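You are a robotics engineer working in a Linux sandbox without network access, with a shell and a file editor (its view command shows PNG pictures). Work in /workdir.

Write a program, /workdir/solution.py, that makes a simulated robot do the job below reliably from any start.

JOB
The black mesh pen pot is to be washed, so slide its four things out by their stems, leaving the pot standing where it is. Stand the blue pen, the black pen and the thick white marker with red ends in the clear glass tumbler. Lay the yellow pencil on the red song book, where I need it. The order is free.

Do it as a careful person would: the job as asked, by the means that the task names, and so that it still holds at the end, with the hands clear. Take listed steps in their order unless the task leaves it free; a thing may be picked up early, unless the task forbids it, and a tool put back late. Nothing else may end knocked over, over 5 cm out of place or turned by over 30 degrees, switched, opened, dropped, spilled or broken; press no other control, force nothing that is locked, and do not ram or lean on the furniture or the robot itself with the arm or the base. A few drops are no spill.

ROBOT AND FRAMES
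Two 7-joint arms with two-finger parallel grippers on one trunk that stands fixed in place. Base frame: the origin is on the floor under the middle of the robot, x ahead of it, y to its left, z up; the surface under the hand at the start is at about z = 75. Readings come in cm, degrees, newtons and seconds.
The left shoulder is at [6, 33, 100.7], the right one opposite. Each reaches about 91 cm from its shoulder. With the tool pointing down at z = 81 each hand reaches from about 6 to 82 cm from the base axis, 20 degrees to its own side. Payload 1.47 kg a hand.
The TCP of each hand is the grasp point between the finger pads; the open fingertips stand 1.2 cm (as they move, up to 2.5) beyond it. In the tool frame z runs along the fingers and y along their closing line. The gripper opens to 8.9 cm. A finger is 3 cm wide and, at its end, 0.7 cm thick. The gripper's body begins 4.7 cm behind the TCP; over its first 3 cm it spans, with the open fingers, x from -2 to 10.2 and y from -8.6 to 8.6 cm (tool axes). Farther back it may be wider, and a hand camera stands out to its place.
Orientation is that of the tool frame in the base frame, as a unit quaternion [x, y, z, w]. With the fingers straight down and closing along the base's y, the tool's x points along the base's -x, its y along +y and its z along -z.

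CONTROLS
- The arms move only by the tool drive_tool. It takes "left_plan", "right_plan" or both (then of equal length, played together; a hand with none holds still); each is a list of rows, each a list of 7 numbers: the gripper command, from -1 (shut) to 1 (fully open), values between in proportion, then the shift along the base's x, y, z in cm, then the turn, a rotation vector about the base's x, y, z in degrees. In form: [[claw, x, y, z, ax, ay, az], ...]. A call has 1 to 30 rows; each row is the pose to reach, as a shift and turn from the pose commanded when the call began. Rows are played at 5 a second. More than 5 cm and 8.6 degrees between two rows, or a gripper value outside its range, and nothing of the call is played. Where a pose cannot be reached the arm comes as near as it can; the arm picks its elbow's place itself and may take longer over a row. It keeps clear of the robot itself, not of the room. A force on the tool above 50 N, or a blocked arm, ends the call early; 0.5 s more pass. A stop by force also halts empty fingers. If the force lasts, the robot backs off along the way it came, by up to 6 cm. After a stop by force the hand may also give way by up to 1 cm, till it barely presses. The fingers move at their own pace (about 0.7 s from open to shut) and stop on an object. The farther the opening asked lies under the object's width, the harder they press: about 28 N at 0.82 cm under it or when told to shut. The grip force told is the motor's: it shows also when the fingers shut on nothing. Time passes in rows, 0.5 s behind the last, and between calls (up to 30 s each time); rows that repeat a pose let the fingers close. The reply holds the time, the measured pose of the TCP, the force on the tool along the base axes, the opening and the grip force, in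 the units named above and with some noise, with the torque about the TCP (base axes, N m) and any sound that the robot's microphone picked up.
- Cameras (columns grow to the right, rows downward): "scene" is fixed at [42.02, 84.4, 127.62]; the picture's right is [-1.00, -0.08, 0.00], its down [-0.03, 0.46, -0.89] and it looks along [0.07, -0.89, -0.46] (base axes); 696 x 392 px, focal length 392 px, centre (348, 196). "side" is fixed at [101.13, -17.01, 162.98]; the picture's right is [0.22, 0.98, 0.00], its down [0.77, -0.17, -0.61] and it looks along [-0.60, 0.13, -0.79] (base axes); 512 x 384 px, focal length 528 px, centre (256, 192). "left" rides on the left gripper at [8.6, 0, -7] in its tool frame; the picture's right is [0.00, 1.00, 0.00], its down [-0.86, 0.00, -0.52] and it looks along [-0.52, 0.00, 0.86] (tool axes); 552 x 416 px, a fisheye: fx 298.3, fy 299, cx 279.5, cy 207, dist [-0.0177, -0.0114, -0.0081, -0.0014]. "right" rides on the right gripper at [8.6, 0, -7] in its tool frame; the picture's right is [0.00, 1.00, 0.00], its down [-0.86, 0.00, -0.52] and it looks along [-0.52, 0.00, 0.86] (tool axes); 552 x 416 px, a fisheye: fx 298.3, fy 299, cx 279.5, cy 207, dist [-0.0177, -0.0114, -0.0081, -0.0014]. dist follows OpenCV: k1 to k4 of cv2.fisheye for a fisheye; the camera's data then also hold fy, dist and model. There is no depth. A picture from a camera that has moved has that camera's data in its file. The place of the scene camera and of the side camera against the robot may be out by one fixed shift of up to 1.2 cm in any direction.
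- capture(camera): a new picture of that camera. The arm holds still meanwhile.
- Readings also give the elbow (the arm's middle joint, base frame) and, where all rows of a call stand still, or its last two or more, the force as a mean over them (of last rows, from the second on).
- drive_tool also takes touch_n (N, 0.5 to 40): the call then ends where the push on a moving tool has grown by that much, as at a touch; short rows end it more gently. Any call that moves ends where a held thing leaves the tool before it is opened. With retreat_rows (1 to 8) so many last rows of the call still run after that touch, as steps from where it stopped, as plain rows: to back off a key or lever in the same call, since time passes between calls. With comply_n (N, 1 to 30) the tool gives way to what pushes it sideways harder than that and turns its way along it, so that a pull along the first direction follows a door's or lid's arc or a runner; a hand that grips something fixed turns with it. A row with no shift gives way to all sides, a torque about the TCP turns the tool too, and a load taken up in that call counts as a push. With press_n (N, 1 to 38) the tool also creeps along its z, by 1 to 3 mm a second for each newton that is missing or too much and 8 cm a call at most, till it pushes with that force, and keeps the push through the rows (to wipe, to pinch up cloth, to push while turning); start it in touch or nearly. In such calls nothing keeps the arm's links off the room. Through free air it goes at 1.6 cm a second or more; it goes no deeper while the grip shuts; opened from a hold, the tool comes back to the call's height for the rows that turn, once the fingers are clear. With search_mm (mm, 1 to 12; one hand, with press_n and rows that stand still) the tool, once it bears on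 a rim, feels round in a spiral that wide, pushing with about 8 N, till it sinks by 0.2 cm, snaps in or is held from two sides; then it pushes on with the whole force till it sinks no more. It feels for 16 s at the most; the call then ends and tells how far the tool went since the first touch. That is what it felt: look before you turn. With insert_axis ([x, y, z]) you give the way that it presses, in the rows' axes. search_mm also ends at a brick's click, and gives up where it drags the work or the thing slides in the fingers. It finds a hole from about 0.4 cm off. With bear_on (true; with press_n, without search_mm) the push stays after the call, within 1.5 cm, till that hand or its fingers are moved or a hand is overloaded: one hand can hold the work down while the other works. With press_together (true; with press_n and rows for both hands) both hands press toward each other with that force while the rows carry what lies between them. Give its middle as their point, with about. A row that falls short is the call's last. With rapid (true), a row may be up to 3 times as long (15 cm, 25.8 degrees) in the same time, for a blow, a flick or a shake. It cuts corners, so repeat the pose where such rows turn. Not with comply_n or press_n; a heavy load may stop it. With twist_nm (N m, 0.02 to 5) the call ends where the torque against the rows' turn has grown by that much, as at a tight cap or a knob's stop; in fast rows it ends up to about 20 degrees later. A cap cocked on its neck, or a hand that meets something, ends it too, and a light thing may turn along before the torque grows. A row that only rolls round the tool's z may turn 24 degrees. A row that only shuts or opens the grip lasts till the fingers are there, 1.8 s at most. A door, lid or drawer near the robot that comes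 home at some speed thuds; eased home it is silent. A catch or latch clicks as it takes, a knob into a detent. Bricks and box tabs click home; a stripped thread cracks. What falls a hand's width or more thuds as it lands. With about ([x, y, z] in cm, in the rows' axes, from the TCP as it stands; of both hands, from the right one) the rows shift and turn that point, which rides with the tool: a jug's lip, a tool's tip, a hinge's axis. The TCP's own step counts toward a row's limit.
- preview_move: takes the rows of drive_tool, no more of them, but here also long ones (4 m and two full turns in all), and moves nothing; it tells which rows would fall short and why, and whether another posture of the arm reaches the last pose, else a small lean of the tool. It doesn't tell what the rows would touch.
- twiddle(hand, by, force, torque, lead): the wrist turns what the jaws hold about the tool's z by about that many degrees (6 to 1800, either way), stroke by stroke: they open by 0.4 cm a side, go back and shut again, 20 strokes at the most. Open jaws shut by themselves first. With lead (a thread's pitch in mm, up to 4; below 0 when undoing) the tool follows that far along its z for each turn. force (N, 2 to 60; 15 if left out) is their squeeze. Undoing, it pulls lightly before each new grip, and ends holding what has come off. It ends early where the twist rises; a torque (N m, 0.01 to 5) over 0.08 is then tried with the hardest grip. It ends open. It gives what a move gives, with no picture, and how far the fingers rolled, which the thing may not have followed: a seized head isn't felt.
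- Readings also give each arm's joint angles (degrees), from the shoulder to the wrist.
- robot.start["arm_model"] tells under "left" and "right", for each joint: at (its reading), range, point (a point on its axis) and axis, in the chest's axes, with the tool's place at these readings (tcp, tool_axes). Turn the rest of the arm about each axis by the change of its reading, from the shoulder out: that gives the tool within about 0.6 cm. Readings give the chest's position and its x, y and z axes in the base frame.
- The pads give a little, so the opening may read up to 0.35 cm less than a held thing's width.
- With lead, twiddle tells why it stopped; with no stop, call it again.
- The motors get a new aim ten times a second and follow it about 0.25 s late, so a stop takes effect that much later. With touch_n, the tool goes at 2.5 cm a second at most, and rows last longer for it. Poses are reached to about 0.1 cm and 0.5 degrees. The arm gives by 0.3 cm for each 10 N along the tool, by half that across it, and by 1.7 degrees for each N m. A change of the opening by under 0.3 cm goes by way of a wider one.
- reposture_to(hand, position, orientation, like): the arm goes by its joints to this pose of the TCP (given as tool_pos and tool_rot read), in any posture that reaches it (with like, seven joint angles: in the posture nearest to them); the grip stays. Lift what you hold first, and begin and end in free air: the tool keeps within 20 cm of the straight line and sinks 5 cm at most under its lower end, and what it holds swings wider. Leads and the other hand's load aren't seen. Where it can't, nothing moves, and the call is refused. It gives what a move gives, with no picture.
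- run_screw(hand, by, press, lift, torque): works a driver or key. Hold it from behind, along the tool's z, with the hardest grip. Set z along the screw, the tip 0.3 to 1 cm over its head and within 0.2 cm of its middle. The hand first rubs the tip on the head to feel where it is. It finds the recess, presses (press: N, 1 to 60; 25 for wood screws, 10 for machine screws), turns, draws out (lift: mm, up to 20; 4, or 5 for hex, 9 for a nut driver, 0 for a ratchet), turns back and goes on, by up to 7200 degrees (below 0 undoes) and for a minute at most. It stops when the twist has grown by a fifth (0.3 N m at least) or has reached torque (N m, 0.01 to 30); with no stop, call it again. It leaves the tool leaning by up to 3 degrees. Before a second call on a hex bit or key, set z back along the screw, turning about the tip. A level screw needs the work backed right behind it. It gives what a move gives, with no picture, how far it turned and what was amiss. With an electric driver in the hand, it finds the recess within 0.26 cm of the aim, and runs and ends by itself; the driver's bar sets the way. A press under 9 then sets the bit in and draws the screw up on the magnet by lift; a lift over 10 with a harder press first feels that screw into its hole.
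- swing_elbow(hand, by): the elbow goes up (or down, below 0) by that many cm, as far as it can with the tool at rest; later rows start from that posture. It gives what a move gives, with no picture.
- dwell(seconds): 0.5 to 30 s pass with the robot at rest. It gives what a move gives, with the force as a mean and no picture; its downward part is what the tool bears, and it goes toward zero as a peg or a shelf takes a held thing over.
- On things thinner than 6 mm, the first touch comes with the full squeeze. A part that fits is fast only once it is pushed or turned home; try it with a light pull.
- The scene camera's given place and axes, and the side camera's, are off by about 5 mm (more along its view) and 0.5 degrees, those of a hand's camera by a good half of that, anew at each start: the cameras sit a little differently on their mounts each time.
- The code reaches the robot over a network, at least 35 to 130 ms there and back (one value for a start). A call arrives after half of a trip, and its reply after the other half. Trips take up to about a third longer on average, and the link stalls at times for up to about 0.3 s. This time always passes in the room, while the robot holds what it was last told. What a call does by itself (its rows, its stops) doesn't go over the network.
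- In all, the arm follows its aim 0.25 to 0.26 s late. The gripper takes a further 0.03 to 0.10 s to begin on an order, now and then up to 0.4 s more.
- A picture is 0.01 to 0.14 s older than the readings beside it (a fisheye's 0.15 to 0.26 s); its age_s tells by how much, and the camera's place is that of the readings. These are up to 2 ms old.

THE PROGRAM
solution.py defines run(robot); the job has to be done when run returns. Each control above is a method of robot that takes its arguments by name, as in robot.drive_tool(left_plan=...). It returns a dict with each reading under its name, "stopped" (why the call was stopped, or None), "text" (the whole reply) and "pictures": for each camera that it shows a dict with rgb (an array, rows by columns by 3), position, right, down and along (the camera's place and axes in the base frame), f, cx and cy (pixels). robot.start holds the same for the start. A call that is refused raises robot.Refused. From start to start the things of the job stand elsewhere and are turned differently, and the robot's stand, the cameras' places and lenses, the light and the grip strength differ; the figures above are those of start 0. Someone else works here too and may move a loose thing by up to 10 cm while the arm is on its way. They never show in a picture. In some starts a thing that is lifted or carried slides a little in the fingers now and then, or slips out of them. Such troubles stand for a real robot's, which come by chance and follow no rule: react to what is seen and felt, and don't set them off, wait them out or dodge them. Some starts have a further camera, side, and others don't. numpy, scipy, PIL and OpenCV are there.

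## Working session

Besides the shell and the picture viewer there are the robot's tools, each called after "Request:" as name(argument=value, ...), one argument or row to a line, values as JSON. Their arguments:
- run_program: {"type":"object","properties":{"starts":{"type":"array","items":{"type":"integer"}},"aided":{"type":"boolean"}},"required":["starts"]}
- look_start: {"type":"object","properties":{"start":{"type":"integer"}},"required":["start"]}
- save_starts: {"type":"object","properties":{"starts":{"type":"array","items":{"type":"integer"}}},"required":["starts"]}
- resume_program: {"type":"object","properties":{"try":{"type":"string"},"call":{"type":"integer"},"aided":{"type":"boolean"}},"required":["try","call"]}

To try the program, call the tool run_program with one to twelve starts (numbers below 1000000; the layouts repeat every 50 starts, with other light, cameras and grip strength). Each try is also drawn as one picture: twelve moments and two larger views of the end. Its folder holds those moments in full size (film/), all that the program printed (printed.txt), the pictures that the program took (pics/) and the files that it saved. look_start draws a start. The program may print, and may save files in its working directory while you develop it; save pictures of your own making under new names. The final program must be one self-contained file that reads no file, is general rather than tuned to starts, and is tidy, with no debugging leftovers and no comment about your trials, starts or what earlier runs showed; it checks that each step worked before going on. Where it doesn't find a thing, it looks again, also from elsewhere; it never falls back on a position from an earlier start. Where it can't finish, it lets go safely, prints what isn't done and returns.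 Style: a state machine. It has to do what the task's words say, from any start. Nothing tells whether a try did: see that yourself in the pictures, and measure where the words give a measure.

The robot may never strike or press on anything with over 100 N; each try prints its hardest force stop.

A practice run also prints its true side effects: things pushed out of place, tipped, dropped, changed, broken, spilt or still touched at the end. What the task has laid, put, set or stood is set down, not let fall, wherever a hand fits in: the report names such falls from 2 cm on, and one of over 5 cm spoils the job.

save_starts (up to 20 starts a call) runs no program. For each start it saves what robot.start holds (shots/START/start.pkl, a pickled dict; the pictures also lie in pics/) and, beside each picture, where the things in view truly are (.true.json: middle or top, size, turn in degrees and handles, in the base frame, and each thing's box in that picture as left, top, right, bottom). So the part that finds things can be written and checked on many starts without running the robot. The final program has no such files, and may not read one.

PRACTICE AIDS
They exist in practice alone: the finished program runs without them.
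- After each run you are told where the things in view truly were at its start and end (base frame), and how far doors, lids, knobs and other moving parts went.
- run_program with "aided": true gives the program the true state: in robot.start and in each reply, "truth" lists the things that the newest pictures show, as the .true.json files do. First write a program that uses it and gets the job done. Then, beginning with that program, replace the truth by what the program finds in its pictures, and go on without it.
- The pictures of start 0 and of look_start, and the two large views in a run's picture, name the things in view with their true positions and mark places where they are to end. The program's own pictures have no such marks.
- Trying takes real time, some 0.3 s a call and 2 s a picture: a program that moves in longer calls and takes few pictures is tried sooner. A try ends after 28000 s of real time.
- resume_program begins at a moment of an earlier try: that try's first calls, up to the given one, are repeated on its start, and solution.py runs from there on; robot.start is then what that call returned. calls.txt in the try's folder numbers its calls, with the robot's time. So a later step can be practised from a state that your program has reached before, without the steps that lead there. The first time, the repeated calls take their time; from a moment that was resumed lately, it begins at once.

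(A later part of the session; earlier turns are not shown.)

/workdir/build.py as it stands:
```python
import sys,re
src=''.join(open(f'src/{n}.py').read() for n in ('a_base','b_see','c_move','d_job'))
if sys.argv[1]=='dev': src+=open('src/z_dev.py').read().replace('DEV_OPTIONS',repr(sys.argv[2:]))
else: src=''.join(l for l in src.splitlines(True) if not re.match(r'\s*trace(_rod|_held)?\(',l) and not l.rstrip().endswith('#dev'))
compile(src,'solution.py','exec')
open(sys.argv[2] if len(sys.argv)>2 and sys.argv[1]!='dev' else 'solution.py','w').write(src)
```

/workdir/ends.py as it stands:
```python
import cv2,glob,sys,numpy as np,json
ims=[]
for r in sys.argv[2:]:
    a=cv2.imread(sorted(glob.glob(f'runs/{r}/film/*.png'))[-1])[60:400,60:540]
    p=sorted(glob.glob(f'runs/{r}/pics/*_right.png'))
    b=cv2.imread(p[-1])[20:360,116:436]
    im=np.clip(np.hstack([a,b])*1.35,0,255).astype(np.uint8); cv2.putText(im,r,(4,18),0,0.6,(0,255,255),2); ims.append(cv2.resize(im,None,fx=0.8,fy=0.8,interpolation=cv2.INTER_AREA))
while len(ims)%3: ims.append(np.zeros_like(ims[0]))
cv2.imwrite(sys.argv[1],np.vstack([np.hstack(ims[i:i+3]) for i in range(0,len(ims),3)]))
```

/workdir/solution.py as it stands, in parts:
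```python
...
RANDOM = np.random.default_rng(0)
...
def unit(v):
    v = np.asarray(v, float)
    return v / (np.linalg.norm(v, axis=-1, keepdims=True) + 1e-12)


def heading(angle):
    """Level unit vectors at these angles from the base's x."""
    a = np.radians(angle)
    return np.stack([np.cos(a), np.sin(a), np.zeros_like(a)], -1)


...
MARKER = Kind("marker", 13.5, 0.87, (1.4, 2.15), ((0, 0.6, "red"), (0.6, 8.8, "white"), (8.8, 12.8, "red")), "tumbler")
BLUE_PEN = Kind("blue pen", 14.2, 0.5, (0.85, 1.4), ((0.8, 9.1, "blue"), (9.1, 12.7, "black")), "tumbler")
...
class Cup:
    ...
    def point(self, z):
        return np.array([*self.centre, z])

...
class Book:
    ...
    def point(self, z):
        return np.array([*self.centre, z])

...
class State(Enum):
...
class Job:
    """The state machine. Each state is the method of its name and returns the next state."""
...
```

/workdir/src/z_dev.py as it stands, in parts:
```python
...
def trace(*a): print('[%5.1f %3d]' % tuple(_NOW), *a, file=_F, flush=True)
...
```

View /workdir/v/sets.png

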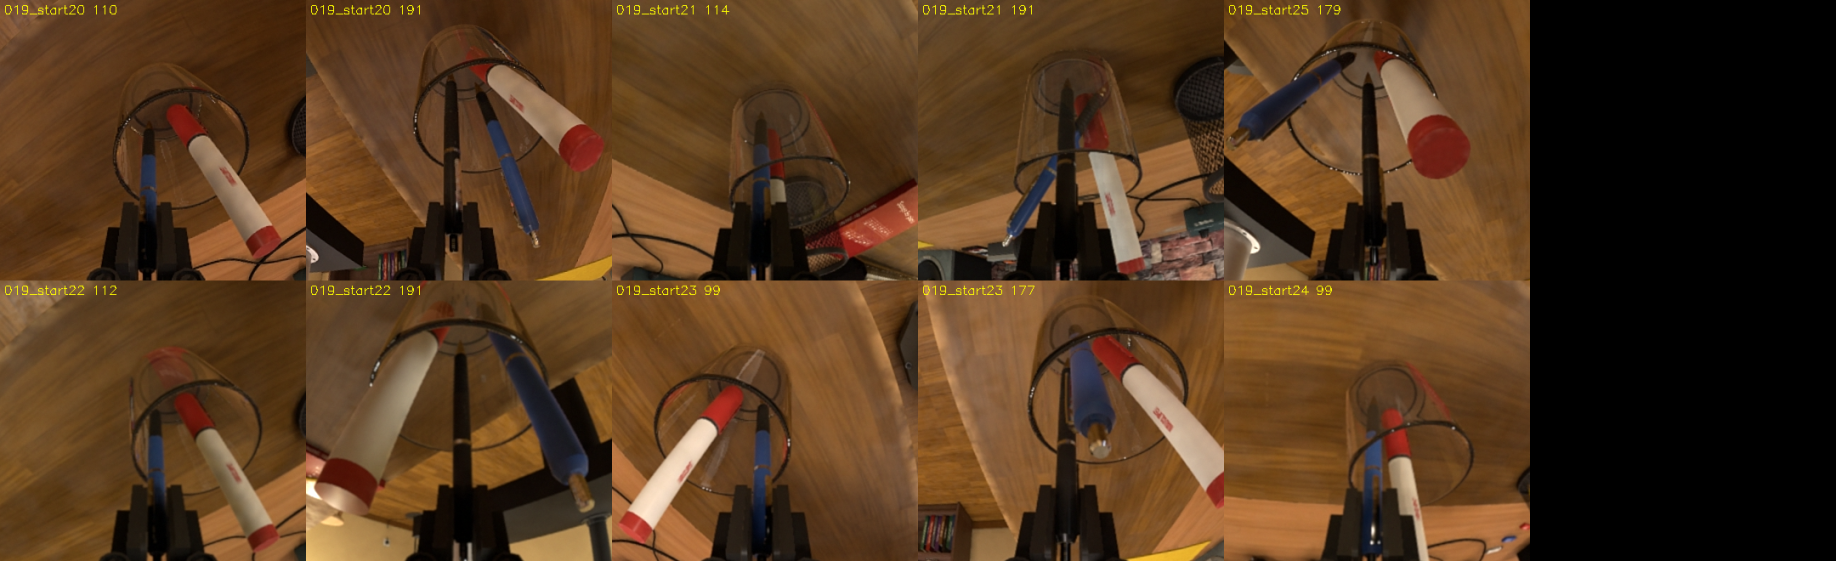

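```bash
cd /workdir && python3 build.py dev && cat >> solution.py <<'E'

_INSET=[0.65]; _CYC=[0]
def leaning_places(cup, kind):
    bearing = np.arange(0, 360, 15.0); inset = np.full(len(bearing), _INSET[0] if kind is not MARKER else 0.65)
    outward = heading(bearing)
    feet = cup.point(cup.floor) + (cup.floor_radius - kind.radius - inset)[:, None] * outward
    at_rim = cup.point(cup.rim) + (cup.rim_radius - kind.radius - 0.5) * outward
    return feet, unit(feet - at_rim), RANDOM.random(len(bearing)) * 1.5
_verify = Job.verify
def _verify2(self):
    s = _verify(self)
    if self.kind is BLUE_PEN:
        tum = [t['centre'] for t in _TRUTH['now'] if t['name'] == 'tumbler']
        pens = [np.array(t['centre']) - tum[0] for t in _TRUTH['now'] if t['name'] == 'pen' and tum and np.hypot(*(np.array(t['centre']) - tum[0])[:2]) < 4.5]
        trace('RESULT inset', _INSET[0], [('r%.1f z%.1f' % (np.hypot(*p[:2]), p[2] + 79.6)) for p in pens], tum)
        _CYC[0] += 1; _INSET[0] = (0.65, 0.25, 1.1)[_CYC[0] % 3]
        if _CYC[0] >= 24: return State.DONE
        self.set_down_by_hand.discard(BLUE_PEN); self.attempts[BLUE_PEN] = 0
    return s
Job.verify = _verify2
E
```

```text
(no output)
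```

Request:
run_program(
  starts=[73,74,77,78],
  aided=true,
)

```text
start 73: the program ran to its end; ended at 1304 s after 702 calls; force stops 0; side effects: none; picture: runs/022_start73/film.png
truly, at the start (base frame, cm): pencil middle [67.8, -6.6, 83.9], turned 151.0 degrees; song book middle [57.5, 9.5, 75.7], turned 86.0 degrees; pen middle [64.9, -7.8, 82.5], turned 92.0 degrees; tumbler middle [53.5, -36.3, 79.6], turned 135.0 degrees; marker pen middle [65.2, -3.3, 82.1], turned 17.0 degrees; pen middle [67.5, -3.7, 82.5], turned -154.0 degrees; pen pot middle [65.0, -5.0, 79.9], turned -90.0 degrees
truly, at the end (base frame, cm): pencil middle [67.8, -6.6, 83.9], turned 151.0 degrees; song book middle [57.5, 9.5, 75.7], turned 86.0 degrees; pen middle [54.0, -38.8, 83.1], turned 103.0 degrees; tumbler middle [53.4, -36.0, 79.6], turned 137.0 degrees; marker pen middle [52.1, -35.9, 82.2], turned 14.0 degrees; pen middle [67.5, -3.7, 82.5], turned -154.0 degrees; pen pot middle [65.0, -5.0, 79.9], turned -90.0 degrees
truly, parts that move: highest a key turns from 0 (shut) to 3 (open) degrees: -0 at the start, -0 to -0 on the way, -0 at the end; highest b key turns from 0 (shut) to 3 (open) degrees: -0 at the start, -0 to -0 on the way, -0 at the end; highest g key turns from 0 (shut) to 3 (open) degrees: -0 at the start, -0 to -0 on the way, -0 at the end; highest f key turns from 0 (shut) to 3 (open) degrees: -0 at the start, -0 to -0 on the way, -0 at the end; highest e key turns from 0 (shut) to 3 (open) degrees: -0 at the start, -0 to -0 on the way, -0 at the end; top c key turns from 0 (shut) to 3 (open) degrees: -0 at the start, -0 to -0 on the way, -0 at the end; highest d key turns from 0 (shut) to 3 (open) degrees: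 -0 at the start, -0 to -0 on the way, -0 at the end; highest a sharp key turns from 0 (shut) to 3 (open) degrees: -0 at the start, -0 to -0 on the way, -0 at the end

start 74: the program ran to its end; ended at 1314 s after 697 calls; force stops 0; side effects: none; picture: runs/022_start74/film.png
truly, at the start (base frame, cm): pencil middle [67.8, -6.6, 83.9], turned 151.0 degrees; song book middle [53.0, 9.8, 75.7], turned -100.0 degrees; pen middle [64.9, -7.8, 82.5], turned 92.0 degrees; tumbler middle [56.3, -33.9, 79.6], turned 164.0 degrees; marker pen middle [65.2, -3.3, 82.1], turned 17.0 degrees; pen middle [67.5, -3.7, 82.5], turned -154.0 degrees
truly, at the end (base frame, cm): pencil middle [67.7, -6.7, 83.9], turned 150.0 degrees; song book middle [53.0, 9.8, 75.7], turned -100.0 degrees; pen middle [54.9, -36.1, 83.1], turned 60.0 degrees; tumbler middle [56.2, -33.7, 79.6], turned 165.0 degrees; marker pen middle [54.7, -32.4, 82.6], turned -23.0 degrees; pen middle [67.5, -3.8, 82.5], turned -155.0 degrees; pen pot middle [65.0, -5.1, 79.9], turned -90.0 degrees; headphone lead middle [86.5, -23.3, 76.0]
truly, parts that move: highest a key turns from 0 (shut) to 3 (open) degrees: -0 at the start, -0 to -0 on the way, -0 at the end; highest b key turns from 0 (shut) to 3 (open) degrees: -0 at the start, -0 to -0 on the way, -0 at the end; highest g key turns from 0 (shut) to 3 (open) degrees: -0 at the start, -0 to -0 on the way, -0 at the end; highest f key turns from 0 (shut) to 3 (open) degrees: -0 at the start, -0 to -0 on the way, -0 at the end; top c key turns from 0 (shut) to 3 (open) degrees: -0 at the start, -0 to -0 on the way, -0 at the end; highest e key turns from 0 (shut) to 3 (open) degrees: -0 at the start, -0 to -0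 on the way, -0 at the end; highest d key turns from 0 (shut) to 3 (open) degrees: -0 at the start, -0 to -0 on the way, -0 at the end; highest a sharp key turns from 0 (shut) to 3 (open) degrees: -0 at the start, -0 to -0 on the way, -0 at the end

start 77: the program ran to its end; ended at 1350 s after 702 calls; force stops 0; side effects: none; picture: runs/022_start77/film.png
truly, at the start (base frame, cm): pencil middle [67.8, -6.6, 83.9], turned 151.0 degrees; song book middle [53.3, 12.0, 75.7], turned 96.0 degrees; pen middle [64.9, -7.8, 82.5], turned 92.0 degrees; tumbler middle [57.1, -39.3, 79.6], turned -141.0 degrees; marker pen middle [65.2, -3.4, 82.1], turned 17.0 degrees; pen middle [67.5, -3.7, 82.5], turned -154.0 degrees; pen pot middle [65.0, -5.0, 79.9], turned -90.0 degrees; highest b key middle [75.7, 28.7, 81.0], turned to -0.0 degrees (shut 0.0, open 3.0); top c key middle [76.5, 26.6, 81.0], turned to -0.0 degrees (shut 0.0, open 3.0); highest a key middle [75.6, 31.2, 81.0], turned to -0.0 degrees (shut 0.0, open 3.0); highest g key middle [75.6, 33.7, 81.0], turned to -0.0 degrees (shut 0.0, open 3.0); highest a sharp key middle [79.1, 29.8, 82.3], turned to -0.0 degrees (shut 0.0, open 3.0)
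truly, at the end (base frame, cm): pencil middle [67.8, -6.6, 83.9], turned 151.0 degrees; song book middle [53.3, 12.0, 75.7], turned 96.0 degrees; pen middle [56.7, -36.4, 83.0], turned -85.0 degrees; tumbler middle [56.9, -39.3, 79.6], turned -139.0 degrees; marker pen middle [56.1, -40.2, 82.2], turned 30.0 degrees; pen middle [67.5, -3.7, 82.5], turned -154.0 degrees; pen pot middle [65.0, -5.0, 79.9], turned -90.0 degrees; headphone lead middle [86.5, -23.4, 76.0]
truly, parts that move: highest b key turns from 0 (shut) to 3 (open) degrees: -0 at the start, -0 to -0 on the way, -0 at the end; top c key turns from 0 (shut) to 3 (open) degrees: -0 at the start, -0 to -0 on the way, -0 at the end; highest a key turns from 0 (shut) to 3 (open) degrees: -0 at the start, -0 to -0 on the way, -0 at the end; highest g key turns from 0 (shut) to 3 (open) degrees: -0 at the start, -0 to -0 on the way, -0 at the end; highest a sharp key turns from 0 (shut) to 3 (open) degrees: -0 at the start, -0 to -0 on the way, -0 at the end; highest f key turns from 0 (shut) to 3 (open) degrees: -0 at the start, -0 to -0 on the way, -0 at the end; highest e key turns from 0 (shut) to 3 (open) degrees: -0 at the start, -0 to -0 on the way, -0 at the end; highest d key turns from 0 (shut) to 3 (open) degrees: -0 at the start, -0 to -0 on the way, -0 at the end

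start 78: the program ran to its end; ended at 1269 s after 694 calls; force stops 0; side effects: none; picture: runs/022_start78/film.png
truly, at the start (base frame, cm): pencil middle [67.8, -1.6, 83.9], turned 151.0 degrees; song book middle [52.1, 22.9, 75.7], turned -64.0 degrees; pen middle [64.9, -2.8, 82.5], turned 92.0 degrees; tumbler middle [61.2, -41.6, 79.6], turned 163.0 degrees; marker pen middle [65.2, 1.7, 82.1], turned 17.0 degrees; pen middle [67.5, 1.3, 82.5], turned -154.0 degrees; pen pot middle [65.0, 0.0, 79.9], turned -90.0 degrees; top c key middle [76.5, 31.6, 81.0], turned to -0.0 degrees (shut 0.0, open 3.0); highest b key middle [75.7, 33.7, 81.0], turned to -0.0 degrees (shut 0.0, open 3.0)
truly, at the end (base frame, cm): pencil middle [67.8, -1.6, 83.9], turned 150.0 degrees; song book middle [52.1, 22.9, 75.7], turned -64.0 degrees; pen middle [58.4, -40.6, 83.0], turned -18.0 degrees; tumbler middle [61.2, -41.6, 79.6], turned 163.0 degrees; marker pen middle [63.7, -41.1, 82.9], turned -155.0 degrees; pen middle [67.5, 1.3, 82.5], turned -155.0 degrees; headphone lead middle [86.5, -18.3, 76.0]; pen pot middle [65.0, 0.0, 79.9], turned -90.0 degrees; headphones middle [98.0, -38.0, 78.3], turned -90.0 degrees
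truly, parts that move: top c key turns from 0 (shut) to 3 (open) degrees: -0 at the start, -0 to -0 on the way, -0 at the end; highest b key turns from 0 (shut) to 3 (open) degrees: -0 at the start, -0 to -0 on the way, -0 at the end; highest a key turns from 0 (shut) to 3 (open) degrees: -0 at the start, -0 to -0 on the way, -0 at the end; highest g key turns from 0 (shut) to 3 (open) degrees: -0 at the start, -0 to -0 on the way, -0 at the end; highest f key turns from 0 (shut) to 3 (open) degrees: -0 at the start, -0 to -0 on the way, -0 at the end; highest a sharp key turns from 0 (shut) to 3 (open) degrees: -0 at the start, -0 to -0 on the way, -0 at the end; highest e key turns from 0 (shut) to 3 (open) degrees: -0 at the start, -0 to -0 on the way, -0 at the end; highest g sharp key turns from 0 (shut) to 3 (open) degrees: -0 at the start, -0 to -0 on the way, -0 at the end
```

```bash
cd /workdir && cp final_019.py solution.py; for i in 0.25 0.65 1.1; do echo "inset $i:"; for r in runs/022_*; do grep "RESULT inset $i " $r/trace.txt | sed -e "s/.*RESULT inset $i //" -e "s/ \[\[.*//" -e "s/[][']//g" | tr '\n' '|'; echo; done; done; grep -c "TRUE tumbler \[" runs/022_*/trace.txt; grep -h "TRUE tumbler \[" runs/022_*/trace.txt | head
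```

```text
inset 0.25:
r3.1 z83.2|r3.0 z83.2|r3.0 z83.2|r2.9 z83.3|r3.1 z83.2|r3.0 z83.2|r2.9 z83.3|r3.1 z83.2|
r3.0 z83.2|r2.9 z83.2|r3.0 z83.2|r3.1 z83.2|r2.9 z83.2|r2.9 z83.2|r2.9 z83.2|r2.9 z83.2|
r3.1 z83.2|r3.0 z83.3|r3.1 z83.2|r3.1 z83.2|r3.0 z83.2|r3.1 z83.2|r3.0 z83.2|r3.2 z83.2|
r3.0 z83.2|r3.0 z83.2|r2.9 z83.2|r3.0 z83.2|r3.0 z83.2|r3.0 z83.2|r3.1 z83.2|r3.0 z83.2|
inset 0.65:
r3.0 z83.2|r3.0 z83.1|r3.0 z83.2|r3.0 z83.1|r3.0 z83.2|r3.0 z83.2|r2.8 z83.1|r2.9 z83.1|
r3.0 z83.1|r3.0 z83.1|r2.8 z83.2|r3.1 z83.1|r3.0 z83.1|r2.8 z83.1|r2.8 z83.2|r2.7 z83.2|
r2.9 z83.2|r3.0 z83.1|r3.0 z83.1|r2.2 z82.6|r3.0 z83.1|r3.0 z83.1|r3.0 z83.1|r2.8 z83.2|
r3.0 z83.1|r2.9 z83.1|r2.8 z83.2|r3.0 z83.1|r3.0 z83.1|r3.0 z83.2|r3.0 z83.1|r2.5 z82.6|
inset 1.1:
r3.0 z83.1|r2.8 z83.0|r2.9 z83.0|r3.0 z83.1|r2.7 z83.1|r2.7 z83.0|r2.8 z83.1|r2.9 z83.1|
r2.9 z83.0|r2.9 z83.0|r2.8 z83.0|r2.8 z83.0|r2.7 z83.1|r2.5 z82.9|r2.7 z83.1|r2.7 z83.1|
r2.8 z83.1|r2.7 z83.1|r2.7 z83.1|r3.0 z83.1|r2.9 z83.0|r2.9 z83.1|r2.9 z83.0|r2.9 z83.0|
r2.8 z83.0|r2.9 z83.0|r3.0 z83.1|r3.0 z83.1|r2.8 z83.1|r2.9 z83.0|r3.0 z83.0|r3.0 z83.0|
runs/022_start73/trace.txt:1
runs/022_start74/trace.txt:0
runs/022_start77/trace.txt:0
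runs/022_start78/trace.txt:0
[1028.0 554] TRUE tumbler [53.5, -36.3, 79.6] -> [53.4, -36.0, 79.6] 138.0
```

```bash
cd /workdir && md5sum solution.py final_019.py runs/019_start20/solution.py && python3 lint.py solution.py | cut -c1-40
```

```text
8b969add64b5d9c482aaf3725d5e7518  solution.py
8b969add64b5d9c482aaf3725d5e7518  final_019.py
8b969add64b5d9c482aaf3725d5e7518  runs/019_start20/solution.py
0 triple blanks; ['# -------------------
```

Request:
run_program(
  starts=[30,31,32,33,34,35,36,37,38,39],
)

```text
start 30: the program ran to its end; ended at 377 s after 207 calls; force stops 0; side effects: none; picture: runs/023_start30/film.png
truly, at the start (base frame, cm): pencil middle [57.8, -6.6, 83.9], turned 151.0 degrees; song book middle [41.5, 17.8, 75.7], turned -107.0 degrees; pen middle [54.9, -7.8, 82.5], turned 92.0 degrees; tumbler middle [52.9, -31.5, 79.6], turned 27.0 degrees; marker pen middle [55.2, -3.4, 82.1], turned 17.0 degrees; pen middle [57.5, -3.7, 82.5], turned -154.0 degrees; pen pot middle [55.0, -5.0, 79.9], turned -90.0 degrees; top c key middle [66.5, 26.6, 81.0], turned to -0.0 degrees (shut 0.0, open 3.0); highest b key middle [65.7, 28.7, 81.0], turned to -0.0 degrees (shut 0.0, open 3.0); highest a key middle [65.6, 31.2, 81.0], turned to -0.0 degrees (shut 0.0, open 3.0); highest g key middle [65.6, 33.7, 81.0], turned to -0.0 degrees (shut 0.0, open 3.0); highest a sharp key middle [69.1, 29.8, 82.3], turned to -0.0 degrees (shut 0.0, open 3.0)
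truly, at the end (base frame, cm): pencil middle [42.3, 17.5, 76.8], turned -145.0 degrees; song book middle [41.5, 17.8, 75.7], turned -107.0 degrees; pen middle [52.9, -34.3, 83.2], turned 95.0 degrees; tumbler middle [52.9, -31.5, 79.6], turned 27.0 degrees; marker pen middle [55.3, -30.7, 83.0], turned -164.0 degrees; pen middle [51.7, -28.9, 83.2], turned -58.0 degrees; highest f key middle [65.7, 36.2, 81.0], turned to -0.0 degrees (shut 0.0, open 3.0); highest e key middle [65.8, 38.1, 81.0], turned to -0.0 degrees (shut 0.0, open 3.0); highest d key middle [65.8, 40.7, 81.0], turned to -0.0 degrees (shut 0.0, open 3.0); highest g key middle [65.6, 33.7, 81.0], turned to -0.0 degrees (shut 0.0, open 3.0); highest c key middle [65.8, 43.2, 81.0], turned to -0.0 degrees (shut 0.0, open 3.0); highest a key middle [65.6, 31.2, 81.0], turned to -0.0 degrees (shut 0.0, open 3.0); high b key middle [65.7, 45.1, 81.0], turned to -0.0 degrees (shut 0.0, open 3.0); highest b key middle [65.7, 28.7, 81.0], turned to -0.0 degrees (shut 0.0, open 3.0); high a key middle [65.7, 47.6, 81.0], turned to -0.0 degrees (shut 0.0, open 3.0); high g key middle [65.7, 50.1, 81.0], turned to -0.0 degrees (shut 0.0, open 3.0)
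truly, parts that move: top c key turns from 0 (shut) to 3 (open) degrees: -0 at the start, -0 to -0 on the way, -0 at the end; highest b key turns from 0 (shut) to 3 (open) degrees: -0 at the start, -0 to -0 on the way, -0 at the end; highest a key turns from 0 (shut) to 3 (open) degrees: -0 at the start, -0 to -0 on the way, -0 at the end; highest g key turns from 0 (shut) to 3 (open) degrees: -0 at the start, -0 to -0 on the way, -0 at the end; highest a sharp key turns from 0 (shut) to 3 (open) degrees: -0 at the start, -0 to -0 on the way, -0 at the end; highest f key turns from 0 (shut) to 3 (open) degrees: -0 at the start, -0 to -0 on the way, -0 at the end; highest e key turns from 0 (shut) to 3 (open) degrees: -0 at the start, -0 to -0 on the way, -0 at the end; highest d key turns from 0 (shut) to 3 (open) degrees: -0 at the start, -0 to -0 on the way, -0 at the end
Done: the three pens stand in the tumbler and the pencil lies on the book.

start 31: the program ran to its end; ended at 401 s after 223 calls; force stops 0; side effects: none; picture: runs/023_start31/film.png
truly, at the start (base frame, cm): pencil middle [62.8, -1.6, 83.9], turned 151.0 degrees; song book middle [50.4, 20.5, 75.7], turned -149.0 degrees; pen middle [59.9, -2.8, 82.5], turned 92.0 degrees; tumbler middle [47.6, -27.4, 79.6], turned 177.0 degrees; marker pen middle [60.2, 1.6, 82.1], turned 17.0 degrees; pen middle [62.5, 1.3, 82.5], turned -154.0 degrees; pen pot middle [60.0, 0.0, 79.9], turned -90.0 degrees; top c key middle [71.5, 31.6, 81.0], turned to -0.0 degrees (shut 0.0, open 3.0); highest b key middle [70.7, 33.7, 81.0], turned to -0.0 degrees (shut 0.0, open 3.0); highest a key middle [70.6, 36.2, 81.0], turned to -0.0 degrees (shut 0.0, open 3.0); highest a sharp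 key middle [74.1, 34.8, 82.3], turned to -0.0 degrees (shut 0.0, open 3.0); highest g key middle [70.6, 38.7, 81.0], turned to -0.0 degrees (shut 0.0, open 3.0); highest g sharp key middle [74.1, 37.4, 82.3], turned to -0.0 degrees (shut 0.0, open 3.0)
truly, at the end (base frame, cm): pencil middle [50.1, 21.0, 76.8], turned -60.0 degrees; song book middle [50.4, 20.5, 75.7], turned -149.0 degrees; pen middle [46.7, -30.1, 83.2], turned 66.0 degrees; tumbler middle [47.6, -27.4, 79.6], turned 177.0 degrees; marker pen middle [50.0, -26.7, 82.9], turned -162.0 degrees; pen middle [45.6, -25.2, 83.2], turned -46.0 degrees
truly, parts that move: top c key turns from 0 (shut) to 3 (open) degrees: -0 at the start, -0 to -0 on the way, -0 at the end; highest b key turns from 0 (shut) to 3 (open) degrees: -0 at the start, -0 to -0 on the way, -0 at the end; highest a key turns from 0 (shut) to 3 (open) degrees: -0 at the start, -0 to -0 on the way, -0 at the end; highest a sharp key turns from 0 (shut) to 3 (open) degrees: -0 at the start, -0 to -0 on the way, -0 at the end; highest g key turns from 0 (shut) to 3 (open) degrees: -0 at the start, -0 to -0 on the way, -0 at the end; highest g sharp key turns from 0 (shut) to 3 (open) degrees: -0 at the start, -0 to -0 on the way, -0 at the end; highest f key turns from 0 (shut) to 3 (open) degrees: -0 at the start, -0 to -0 on the way, -0 at the end; highest e key turns from 0 (shut) to 3 (open) degrees: -0 at the start, -0 to -0 on the way, -0 at the end
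The pencil slipped out of the fingers.
Done: the three pens stand in the tumbler and the pencil lies on the book.

start 32: the program ran to its end; ended at 410 s after 227 calls; force stops 0; side effects: none; picture: runs/023_start32/film.png
truly, at the start (base frame, cm): pencil middle [67.8, -6.6, 83.9], turned 151.0 degrees; song book middle [61.7, 12.2, 75.7], turned 101.0 degrees; pen middle [64.9, -7.8, 82.5], turned 92.0 degrees; tumbler middle [57.5, -30.1, 79.6], turned -90.0 degrees; marker pen middle [65.2, -3.4, 82.1], turned 17.0 degrees; pen middle [67.5, -3.7, 82.5], turned -154.0 degrees; pen pot middle [65.0, -5.0, 79.9], turned -90.0 degrees
truly, at the end (base frame, cm): pencil middle [61.4, 11.9, 76.8], turned 32.0 degrees; song book middle [61.7, 12.2, 75.7], turned 101.0 degrees; pen middle [59.9, -31.5, 83.2], turned 155.0 degrees; tumbler middle [57.5, -30.1, 79.6], turned -90.0 degrees; marker pen middle [57.5, -27.5, 82.9], turned -88.0 degrees; pen middle [56.9, -33.1, 83.2], turned 77.0 degrees
truly, parts that move: highest a key turns from 0 (shut) to 3 (open) degrees: -0 at the start, -0 to -0 on the way, -0 at the end; highest b key turns from 0 (shut) to 3 (open) degrees: -0 at the start, -0 to -0 on the way, -0 at the end; highest g key turns from 0 (shut) to 3 (open) degrees: -0 at the start, -0 to -0 on the way, -0 at the end; highest f key turns from 0 (shut) to 3 (open) degrees: -0 at the start, -0 to -0 on the way, -0 at the end; highest e key turns from 0 (shut) to 3 (open) degrees: -0 at the start, -0 to -0 on the way, -0 at the end; top c key turns from 0 (shut) to 3 (open) degrees: -0 at the start, -0 to -0 on the way, -0 at the end; highest d key turns from 0 (shut) to 3 (open) degrees: -0 at the start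, -0 to -0 on the way, -0 at the end; highest a sharp key turns from 0 (shut) to 3 (open) degrees: -0 at the start, -0 to -0 on the way, -0 at the end
The marker slipped out of the fingers.
Done: the three pens stand in the tumbler and the pencil lies on the book.

start 33: the program ran to its end; ended at 392 s after 208 calls; force stops 0; side effects: none; picture: runs/023_start33/film.png
truly, at the start (base frame, cm): pencil middle [62.8, 3.4, 83.9], turned 151.0 degrees; song book middle [51.8, 49.9, 75.7], turned 20.0 degrees; pen middle [59.9, 2.2, 82.5], turned 92.0 degrees; tumbler middle [49.0, -30.8, 79.6], turned 119.0 degrees; marker pen middle [60.2, 6.6, 82.1], turned 17.0 degrees; pen middle [62.5, 6.3, 82.5], turned -154.0 degrees; pen pot middle [60.0, 5.0, 79.9], turned -90.0 degrees
truly, at the end (base frame, cm): pencil middle [52.0, 49.3, 76.8], turned 107.0 degrees; song book middle [51.8, 49.9, 75.7], turned 20.0 degrees; pen middle [48.1, -28.0, 83.1], turned -66.0 degrees; tumbler middle [49.0, -30.8, 79.6], turned 119.0 degrees; marker pen middle [51.5, -30.6, 83.0], turned -180.0 degrees; pen middle [48.2, -33.7, 83.1], turned 70.0 degrees
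truly, parts that move: highest b key turns from 0 (shut) to 3 (open) degrees: -0 at the start, -0 to -0 on the way, -0 at the end; top c key turns from 0 (shut) to 3 (open) degrees: -0 at the start, -0 to -0 on the way, -0 at the end; highest a key turns from 0 (shut) to 3 (open) degrees: -0 at the start, -0 to -0 on the way, -0 at the end; highest a sharp key turns from 0 (shut) to 3 (open) degrees: -0 at the start, -0 to -0 on the way, -0 at the end; highest g key turns from 0 (shut) to 3 (open) degrees: -0 at the start, -0 to -0 on the way, -0 at the end; highest g sharp key turns from 0 (shut) to 3 (open) degrees: -0 at the start, -0 to -0 on the way, -0 at the end; highest f key turns from 0 (shut) to 3 (open) degrees: -0 at the start, -0 to -0 on the way, -0 at the end; highest f sharp key turns from 0 (shut) to 3 (open) degrees: -0 at the start, -0 to -0 on the way, -0 at the end
Done: the three pens stand in the tumbler and the pencil lies on the book.

start 34: the program ran to its end; ended at 407 s after 215 calls; force stops 0; side effects: none; picture: runs/023_start34/film.png
truly, at the start (base frame, cm): pencil middle [62.8, -1.6, 83.9], turned 151.0 degrees; song book middle [46.3, 34.1, 75.7], turned 15.0 degrees; pen middle [59.9, -2.8, 82.5], turned 92.0 degrees; tumbler middle [60.0, -11.9, 79.6], turned -31.0 degrees; marker pen middle [60.2, 1.6, 82.1], turned 17.0 degrees; pen middle [62.5, 1.3, 82.5], turned -154.0 degrees
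truly, at the end (base frame, cm): pencil middle [46.6, 33.7, 76.8], turned 104.0 degrees; song book middle [46.3, 34.1, 75.7], turned 15.0 degrees; pen middle [59.1, -9.1, 83.2], turned -76.0 degrees; tumbler middle [60.0, -11.9, 79.6], turned -31.0 degrees; marker pen middle [62.4, -11.2, 83.0], turned -155.0 degrees; pen middle [60.2, -14.9, 83.1], turned 96.0 degrees
truly, parts that move: highest b key turns from 0 (shut) to 3 (open) degrees: -0 at the start, -0 to -0 on the way, -0 at the end; highest a key turns from 0 (shut) to 3 (open) degrees: -0 at the start, -0 to -0 on the way, -0 at the end; top c key turns from 0 (shut) to 3 (open) degrees: -0 at the start, -0 to -0 on the way, -0 at the end; highest g key turns from 0 (shut) to 3 (open) degrees: -0 at the start, -0 to -0 on the way, -0 at the end; highest a sharp key turns from 0 (shut) to 3 (open) degrees: -0 at the start, -0 to -0 on the way, -0 at the end; highest f key turns from 0 (shut) to 3 (open) degrees: -0 at the start, -0 to -0 on the way, -0 at the end; highest g sharp key turns from 0 (shut) to 3 (open) degrees: -0 at the start, -0 to -0 on the way, -0 at the end; highest e key turns from 0 (shut) to 3 (open) degrees: -0 at the start, -0 to -0 on the way, -0 at the end
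Done: the three pens stand in the tumbler and the pencil lies on the book.

start 35: the program ran to its end; ended at 469 s after 249 calls; force stops 0; side effects: none; picture: runs/023_start35/film.png
truly, at the start (base frame, cm): pencil middle [67.8, -6.6, 83.9], turned 151.0 degrees; song book middle [49.4, 27.7, 75.7], turned -180.0 degrees; pen middle [64.9, -7.8, 82.5], turned 92.0 degrees; tumbler middle [51.0, -7.1, 79.6], turned 56.0 degrees; marker pen middle [65.2, -3.3, 82.1], turned 17.0 degrees; pen middle [67.5, -3.7, 82.5], turned -154.0 degrees
truly, at the end (base frame, cm): pencil middle [49.2, 27.9, 76.8], turned 92.0 degrees; song book middle [49.4, 27.7, 75.7], turned -180.0 degrees; pen middle [48.9, -5.1, 83.1], turned -45.0 degrees; tumbler middle [51.0, -7.1, 79.6], turned 56.0 degrees; marker pen middle [53.4, -6.4, 83.0], turned -166.0 degrees; pen middle [51.1, -10.1, 83.2], turned 88.0 degrees
truly, parts that move: highest a key turns from 0 (shut) to 3 (open) degrees: -0 at the start, -0 to -0 on the way, -0 at the end; highest b key turns from 0 (shut) to 3 (open) degrees: -0 at the start, -0 to -0 on the way, -0 at the end; highest g key turns from 0 (shut) to 3 (open) degrees: -0 at the start, -0 to -0 on the way, -0 at the end; highest f key turns from 0 (shut) to 3 (open) degrees: -0 at the start, -0 to -0 on the way, -0 at the end; highest e key turns from 0 (shut) to 3 (open) degrees: -0 at the start, -0 to -0 on the way, -0 at the end; top c key turns from 0 (shut) to 3 (open) degrees: -0 at the start, -0 to -0 on the way, -0 at the end; highest d key turns from 0 (shut) to 3 (open) degrees: -0 at the start, -0 to -0 on the way, -0 at the end; highest a sharp key turns from 0 (shut) to 3 (open) degrees: -0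 at the start, -0 to -0 on the way, -0 at the end
The pencil slipped out of the fingers.
The pencil slipped out of the fingers.
Done: the three pens stand in the tumbler and the pencil lies on the book.

start 36: the program ran to its end; ended at 512 s after 263 calls; force stops 0; side effects: none; picture: runs/023_start36/film.png
truly, at the start (base frame, cm): pencil middle [67.8, -1.6, 83.9], turned 151.0 degrees; song book middle [54.5, 36.8, 75.7], turned -61.0 degrees; pen middle [64.9, -2.8, 82.5], turned 92.0 degrees; tumbler middle [66.7, -16.2, 79.6], turned 52.0 degrees; marker pen middle [65.2, 1.7, 82.1], turned 17.0 degrees; pen middle [67.5, 1.3, 82.5], turned -154.0 degrees; pen pot middle [65.0, 0.0, 79.9], turned -90.0 degrees
truly, at the end (base frame, cm): pencil middle [55.2, 37.1, 76.8], turned -122.0 degrees; song book middle [54.5, 36.8, 75.7], turned -61.0 degrees; pen middle [67.9, -18.7, 83.2], turned 122.0 degrees; tumbler middle [66.7, -16.2, 79.6], turned 52.0 degrees; marker pen middle [68.2, -14.0, 83.0], turned -116.0 degrees; pen middle [63.9, -15.3, 83.2], turned -11.0 degrees
truly, parts that move: highest b key turns from 0 (shut) to 3 (open) degrees: -0 at the start, -0 to -0 on the way, -0 at the end; highest a key turns from 0 (shut) to 3 (open) degrees: -0 at the start, -0 to -0 on the way, -0 at the end; top c key turns from 0 (shut) to 3 (open) degrees: -0 at the start, -0 to -0 on the way, -0 at the end; highest g key turns from 0 (shut) to 3 (open) degrees: -0 at the start, -0 to -0 on the way, -0 at the end; highest f key turns from 0 (shut) to 3 (open) degrees: -0 at the start, -0 to -0 on the way, -0 at the end; highest a sharp key turns from 0 (shut) to 3 (open) degrees: -0 at the start, -0 to -0 on the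 way, -0 at the end; highest e key turns from 0 (shut) to 3 (open) degrees: -0 at the start, -0 to -0 on the way, -0 at the end; highest g sharp key turns from 0 (shut) to 3 (open) degrees: -0 at the start, -0 to -0 on the way, -0 at the end
Done: the three pens stand in the tumbler and the pencil lies on the book.

start 37: the program ran to its end; ended at 401 s after 222 calls; force stops 0; side effects: none; picture: runs/023_start37/film.png
truly, at the start (base frame, cm): pencil middle [57.8, -1.6, 83.9], turned 151.0 degrees; song book middle [40.1, 30.0, 75.7], turned 11.0 degrees; pen middle [54.9, -2.8, 82.5], turned 92.0 degrees; tumbler middle [41.5, -13.5, 79.6], turned 18.0 degrees; marker pen middle [55.2, 1.6, 82.1], turned 17.0 degrees; pen middle [57.5, 1.3, 82.5], turned -154.0 degrees; pen pot middle [55.0, 0.0, 79.9], turned -90.0 degrees
truly, at the end (base frame, cm): pencil middle [40.1, 29.8, 76.8], turned 100.0 degrees; song book middle [40.1, 30.0, 75.7], turned 11.0 degrees; pen middle [39.2, -11.8, 83.1], turned -49.0 degrees; tumbler middle [41.5, -13.5, 79.6], turned 18.0 degrees; marker pen middle [43.7, -12.2, 83.0], turned -152.0 degrees; pen middle [41.9, -16.5, 83.1], turned 99.0 degrees; highest g key middle [65.6, 38.7, 81.0], turned to -0.0 degrees (shut 0.0, open 3.0); highest a key middle [65.6, 36.2, 81.0], turned to -0.0 degrees (shut 0.0, open 3.0); highest f key middle [65.7, 41.2, 81.0], turned to -0.0 degrees (shut 0.0, open 3.0); highest b key middle [65.7, 33.7, 81.0], turned to -0.0 degrees (shut 0.0, open 3.0); highest e key middle [65.8, 43.1, 81.0], turned to -0.0 degrees (shut 0.0, open 3.0); highest d key middle [65.8, 45.7, 81.0], turned to -0.0 degrees (shut 0.0, open 3.0); top c key middle [66.5,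 31.6, 81.0], turned to -0.0 degrees (shut 0.0, open 3.0); highest c key middle [65.8, 48.2, 81.0], turned to -0.0 degrees (shut 0.0, open 3.0); high b key middle [65.7, 50.1, 81.0], turned to -0.0 degrees (shut 0.0, open 3.0); highest d sharp key middle [69.1, 44.3, 82.3], turned to -0.0 degrees (shut 0.0, open 3.0)
truly, parts that move: highest g key turns from 0 (shut) to 3 (open) degrees: -0 at the start, -0 to -0 on the way, -0 at the end; highest a key turns from 0 (shut) to 3 (open) degrees: -0 at the start, -0 to -0 on the way, -0 at the end; highest f key turns from 0 (shut) to 3 (open) degrees: -0 at the start, -0 to -0 on the way, -0 at the end; highest b key turns from 0 (shut) to 3 (open) degrees: -0 at the start, -0 to -0 on the way, -0 at the end; highest e key turns from 0 (shut) to 3 (open) degrees: -0 at the start, -0 to -0 on the way, -0 at the end; highest d key turns from 0 (shut) to 3 (open) degrees: -0 at the start, -0 to -0 on the way, -0 at the end; top c key turns from 0 (shut) to 3 (open) degrees: -0 at the start, -0 to -0 on the way, -0 at the end; highest c key turns from 0 (shut) to 3 (open) degrees: -0 at the start, -0 to -0 on the way, -0 at the end
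Done: the three pens stand in the tumbler and the pencil lies on the book.

start 38: the program ran to its end; ended at 377 s after 201 calls; force stops 0; side effects: none; picture: runs/023_start38/film.png
truly, at the start (base frame, cm): pencil middle [62.8, -6.6, 83.9], turned 151.0 degrees; song book middle [50.2, 32.4, 75.7], turned -87.0 degrees; pen middle [59.9, -7.8, 82.5], turned 92.0 degrees; tumbler middle [54.1, -16.3, 79.6], turned -151.0 degrees; marker pen middle [60.2, -3.4, 82.1], turned 17.0 degrees; pen middle [62.5, -3.7, 82.5], turned -154.0 degrees; pen pot middle [60.0, -5.0, 79.9], turned -90.0 degrees
truly, at the end (base frame, cm): pencil middle [50.2, 32.7, 76.8], turned -126.0 degrees; song book middle [50.2, 32.4, 75.7], turned -87.0 degrees; pen middle [53.8, -19.2, 83.2], turned 86.0 degrees; tumbler middle [54.1, -16.3, 79.6], turned -151.0 degrees; marker pen middle [56.3, -14.9, 83.0], turned -153.0 degrees; pen middle [51.7, -14.7, 83.2], turned -25.0 degrees
truly, parts that move: highest a key turns from 0 (shut) to 3 (open) degrees: -0 at the start, -0 to -0 on the way, -0 at the end; highest b key turns from 0 (shut) to 3 (open) degrees: -0 at the start, -0 to -0 on the way, -0 at the end; highest g key turns from 0 (shut) to 3 (open) degrees: -0 at the start, -0 to -0 on the way, -0 at the end; highest f key turns from 0 (shut) to 3 (open) degrees: -0 at the start, -0 to -0 on the way, -0 at the end; top c key turns from 0 (shut) to 3 (open) degrees: -0 at the start, -0 to -0 on the way, -0 at the end; highest e key turns from 0 (shut) to 3 (open) degrees: -0 at the start, -0 to -0 on the way, -0 at the end; highest a sharp key turns from 0 (shut) to 3 (open) degrees: -0 at the start, -0 to -0 on the way, -0 at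 the end; highest g sharp key turns from 0 (shut) to 3 (open) degrees: -0 at the start, -0 to -0 on the way, -0 at the end
Done: the three pens stand in the tumbler and the pencil lies on the book.

start 39: the program ran to its end; ended at 387 s after 207 calls; force stops 0; side effects: none; picture: runs/023_start39/film.png
truly, at the start (base frame, cm): pencil middle [57.8, 3.4, 83.9], turned 151.0 degrees; song book middle [47.7, 22.1, 75.7], turned -177.0 degrees; pen middle [54.9, 2.2, 82.5], turned 92.0 degrees; tumbler middle [46.3, -26.4, 79.6], turned -115.0 degrees; marker pen middle [55.2, 6.6, 82.1], turned 17.0 degrees; pen middle [57.5, 6.3, 82.5], turned -154.0 degrees; pen pot middle [55.0, 5.0, 79.9], turned -90.0 degrees; top c key middle [66.5, 36.6, 81.0], turned to -0.0 degrees (shut 0.0, open 3.0); highest b key middle [65.7, 38.7, 81.0], turned to -0.0 degrees (shut 0.0, open 3.0); highest a key middle [65.6, 41.2, 81.0], turned to -0.0 degrees (shut 0.0, open 3.0); highest a sharp key middle [69.1, 39.8, 82.3], turned to -0.0 degrees (shut 0.0, open 3.0); highest g key middle [65.6, 43.7, 81.0], turned to -0.0 degrees (shut 0.0, open 3.0); highest g sharp key middle [69.1, 42.4, 82.3], turned to -0.0 degrees (shut 0.0, open 3.0); highest f key middle [65.7, 46.2, 81.0], turned to -0.0 degrees (shut 0.0, open 3.0); usb stick middle [72.5, 19.5, 75.4], turned -20.0 degrees; highest f sharp key middle [69.1, 45.1, 82.3], turned to -0.0 degrees (shut 0.0, open 3.0)
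truly, at the end (base frame, cm): pencil middle [47.6, 22.1, 76.8], turned -88.0 degrees; song book middle [47.7, 22.1, 75.7], turned -177.0 degrees; pen middle [45.4, -29.1, 83.2], turned 69.0 degrees; tumbler middle [46.3, -26.4, 79.6], turned -115.0 degrees; marker pen middle [48.8, -25.7, 83.0], turned -164.0 degrees; pen middle [44.2, -24.3, 83.2], turned -44.0 degrees; highest b key middle [65.7, 38.7, 81.0], turned to -0.0 degrees (shut 0.0, open 3.0); highest a key middle [65.6, 41.2, 81.0], turned to -0.0 degrees (shut 0.0, open 3.0); highest g key middle [65.6, 43.7, 81.0], turned to -0.0 degrees (shut 0.0, open 3.0); top c key middle [66.5, 36.6, 81.0], turned to -0.0 degrees (shut 0.0, open 3.0); highest f key middle [65.7, 46.2, 81.0], turned to -0.0 degrees (shut 0.0, open 3.0); highest e key middle [65.8, 48.1, 81.0], turned to -0.0 degrees (shut 0.0, open 3.0); highest a sharp key middle [69.1, 39.8, 82.3], turned to -0.0 degrees (shut 0.0, open 3.0); highest g sharp key middle [69.1, 42.4, 82.3], turned to -0.0 degrees (shut 0.0, open 3.0); highest d key middle [65.8, 50.7, 81.0], turned to -0.0 degrees (shut 0.0, open 3.0); highest f sharp key middle [69.1, 45.1, 82.3], turned to -0.0 degrees (shut 0.0, open 3.0)
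truly, parts that move: top c key turns from 0 (shut) to 3 (open) degrees: -0 at the start, -0 to -0 on the way, -0 at the end; highest b key turns from 0 (shut) to 3 (open) degrees: -0 at the start, -0 to -0 on the way, -0 at the end; highest a key turns from 0 (shut) to 3 (open) degrees: -0 at the start, -0 to -0 on the way, -0 at the end; highest a sharp key turns from 0 (shut) to 3 (open) degrees: -0 at the start, -0 to -0 on the way, -0 at the end; highest g key turns from 0 (shut) to 3 (open) degrees: -0 at the start, -0 to -0 on the way, -0 at the end; highest g sharp key turns from 0 (shut) to 3 (open) degrees: -0 at the start, -0 to -0 on the way, -0 at the end; highest f key turns from 0 (shut) to 3 (open) degrees: -0 at the start, -0 to -0 on the way, -0 at the end; highest f sharp key turns from 0 (shut) to 3 (open) degrees: -0 at the start, -0 to -0 on the way, -0 at the end
Done: the three pens stand in the tumbler and the pencil lies on the book.
```

```bash
cd /workdir && md5sum solution.py runs/023_start30/solution.py && python3 ends.py v/ends2.png 023_start3{0..9} && python3 -c "
import cv2
a=cv2.imread('v/ends2.png'); cv2.imwrite('v/ends2.png',cv2.resize(a,None,fx=0.8,fy=0.8,interpolation=cv2.INTER_AREA))"; grep -c slipped runs/019_*/printed.txt runs/023_*/printed.txt | grep -v ":0"; for s in 36 38; do echo "start $s:"; awk '$1+0>0{printf "%s", ($4=="capture"?"c":($4=="drive_tool"?".":"e"))}' runs/023_start$s/calls.txt; echo; done
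```

```text
8b969add64b5d9c482aaf3725d5e7518  solution.py
8b969add64b5d9c482aaf3725d5e7518  runs/023_start30/solution.py
runs/019_start26/printed.txt:1
runs/023_start31/printed.txt:1
runs/023_start32/printed.txt:1
runs/023_start35/printed.txt:2
start 36:
e..ce.ce.e.ce.c.c.c.c.ce.c..ce.c..c.c..ce.c.c.c.c.c.ce.c.c.c.c.c.ce..ce.c.c.e.ce.c.c.c.c.c.ce...c.c.c.c.c.ce..c....c..c....c.c.c.c.c.c.c.c.c.c.c.ce..c....c..c...e.c.c.c.c.c.c.e.c.c.c.c.c.ce..c....c..c....c.c.c.c...c.c.c.c.c.ce.c....c..c....c.c.c.c.c.c.e.c.c.c.c..
start 38:
..ce.ce..ce.c.c.c.c.c..e.c.c.c.c.c.c.c.c.c.c.c.ce.c....c..c....c.c.c.c.c.c.c.c.c.c.c.ce..c....c..c....c.c.c.c.c.c.e.c.c.c.c.c.ce..c....c..c....c.c.c.c...c.c.c.c.c.c.c....c..c....c.c.c.c.c.c.e.c.c.c.c..
```

View /workdir/v/ends2.png

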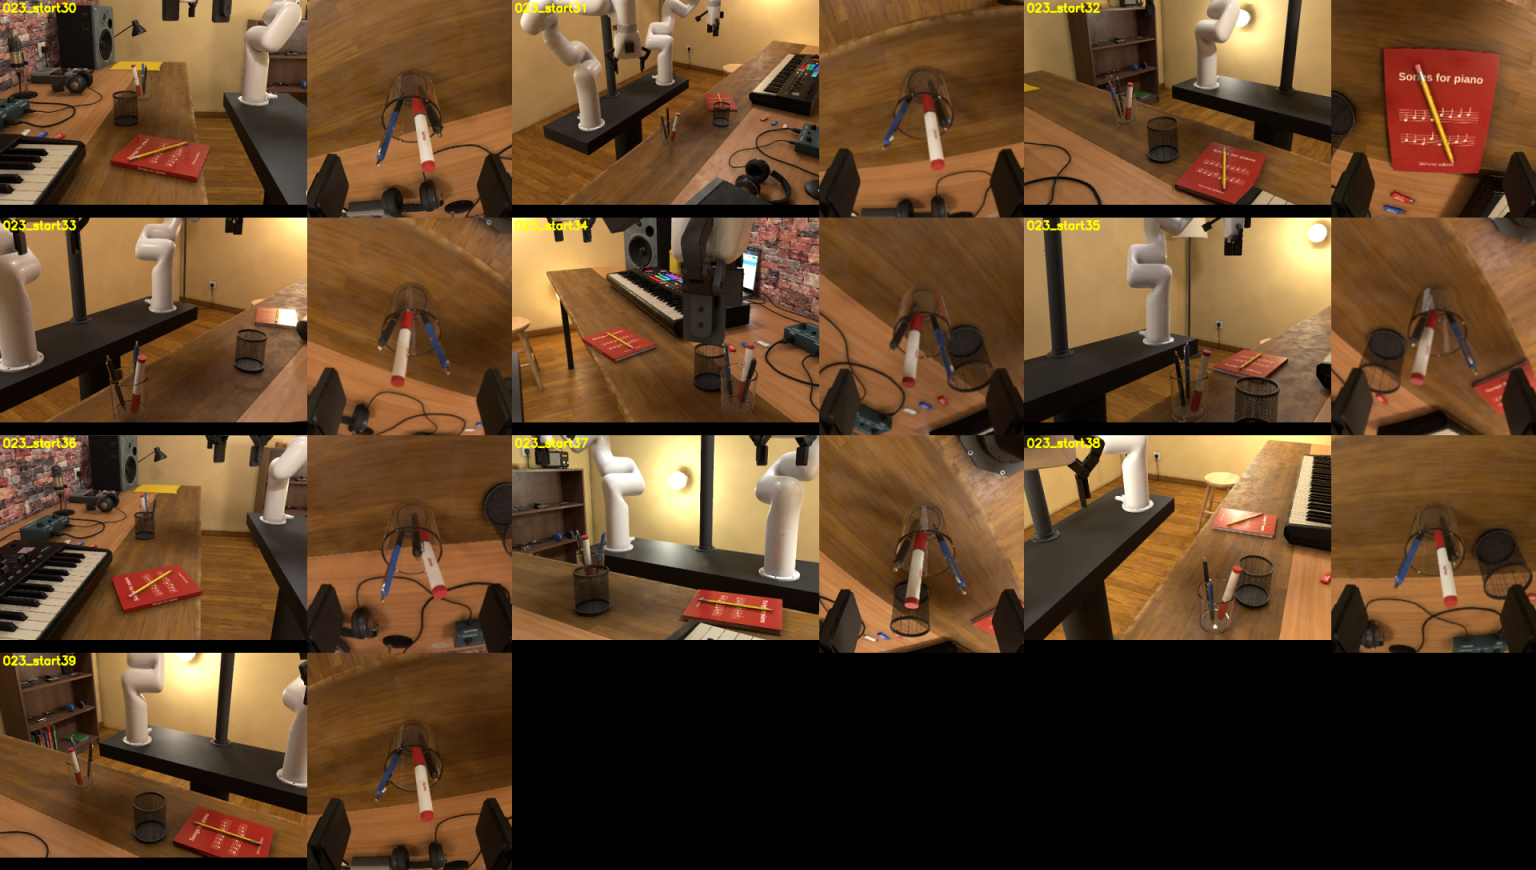

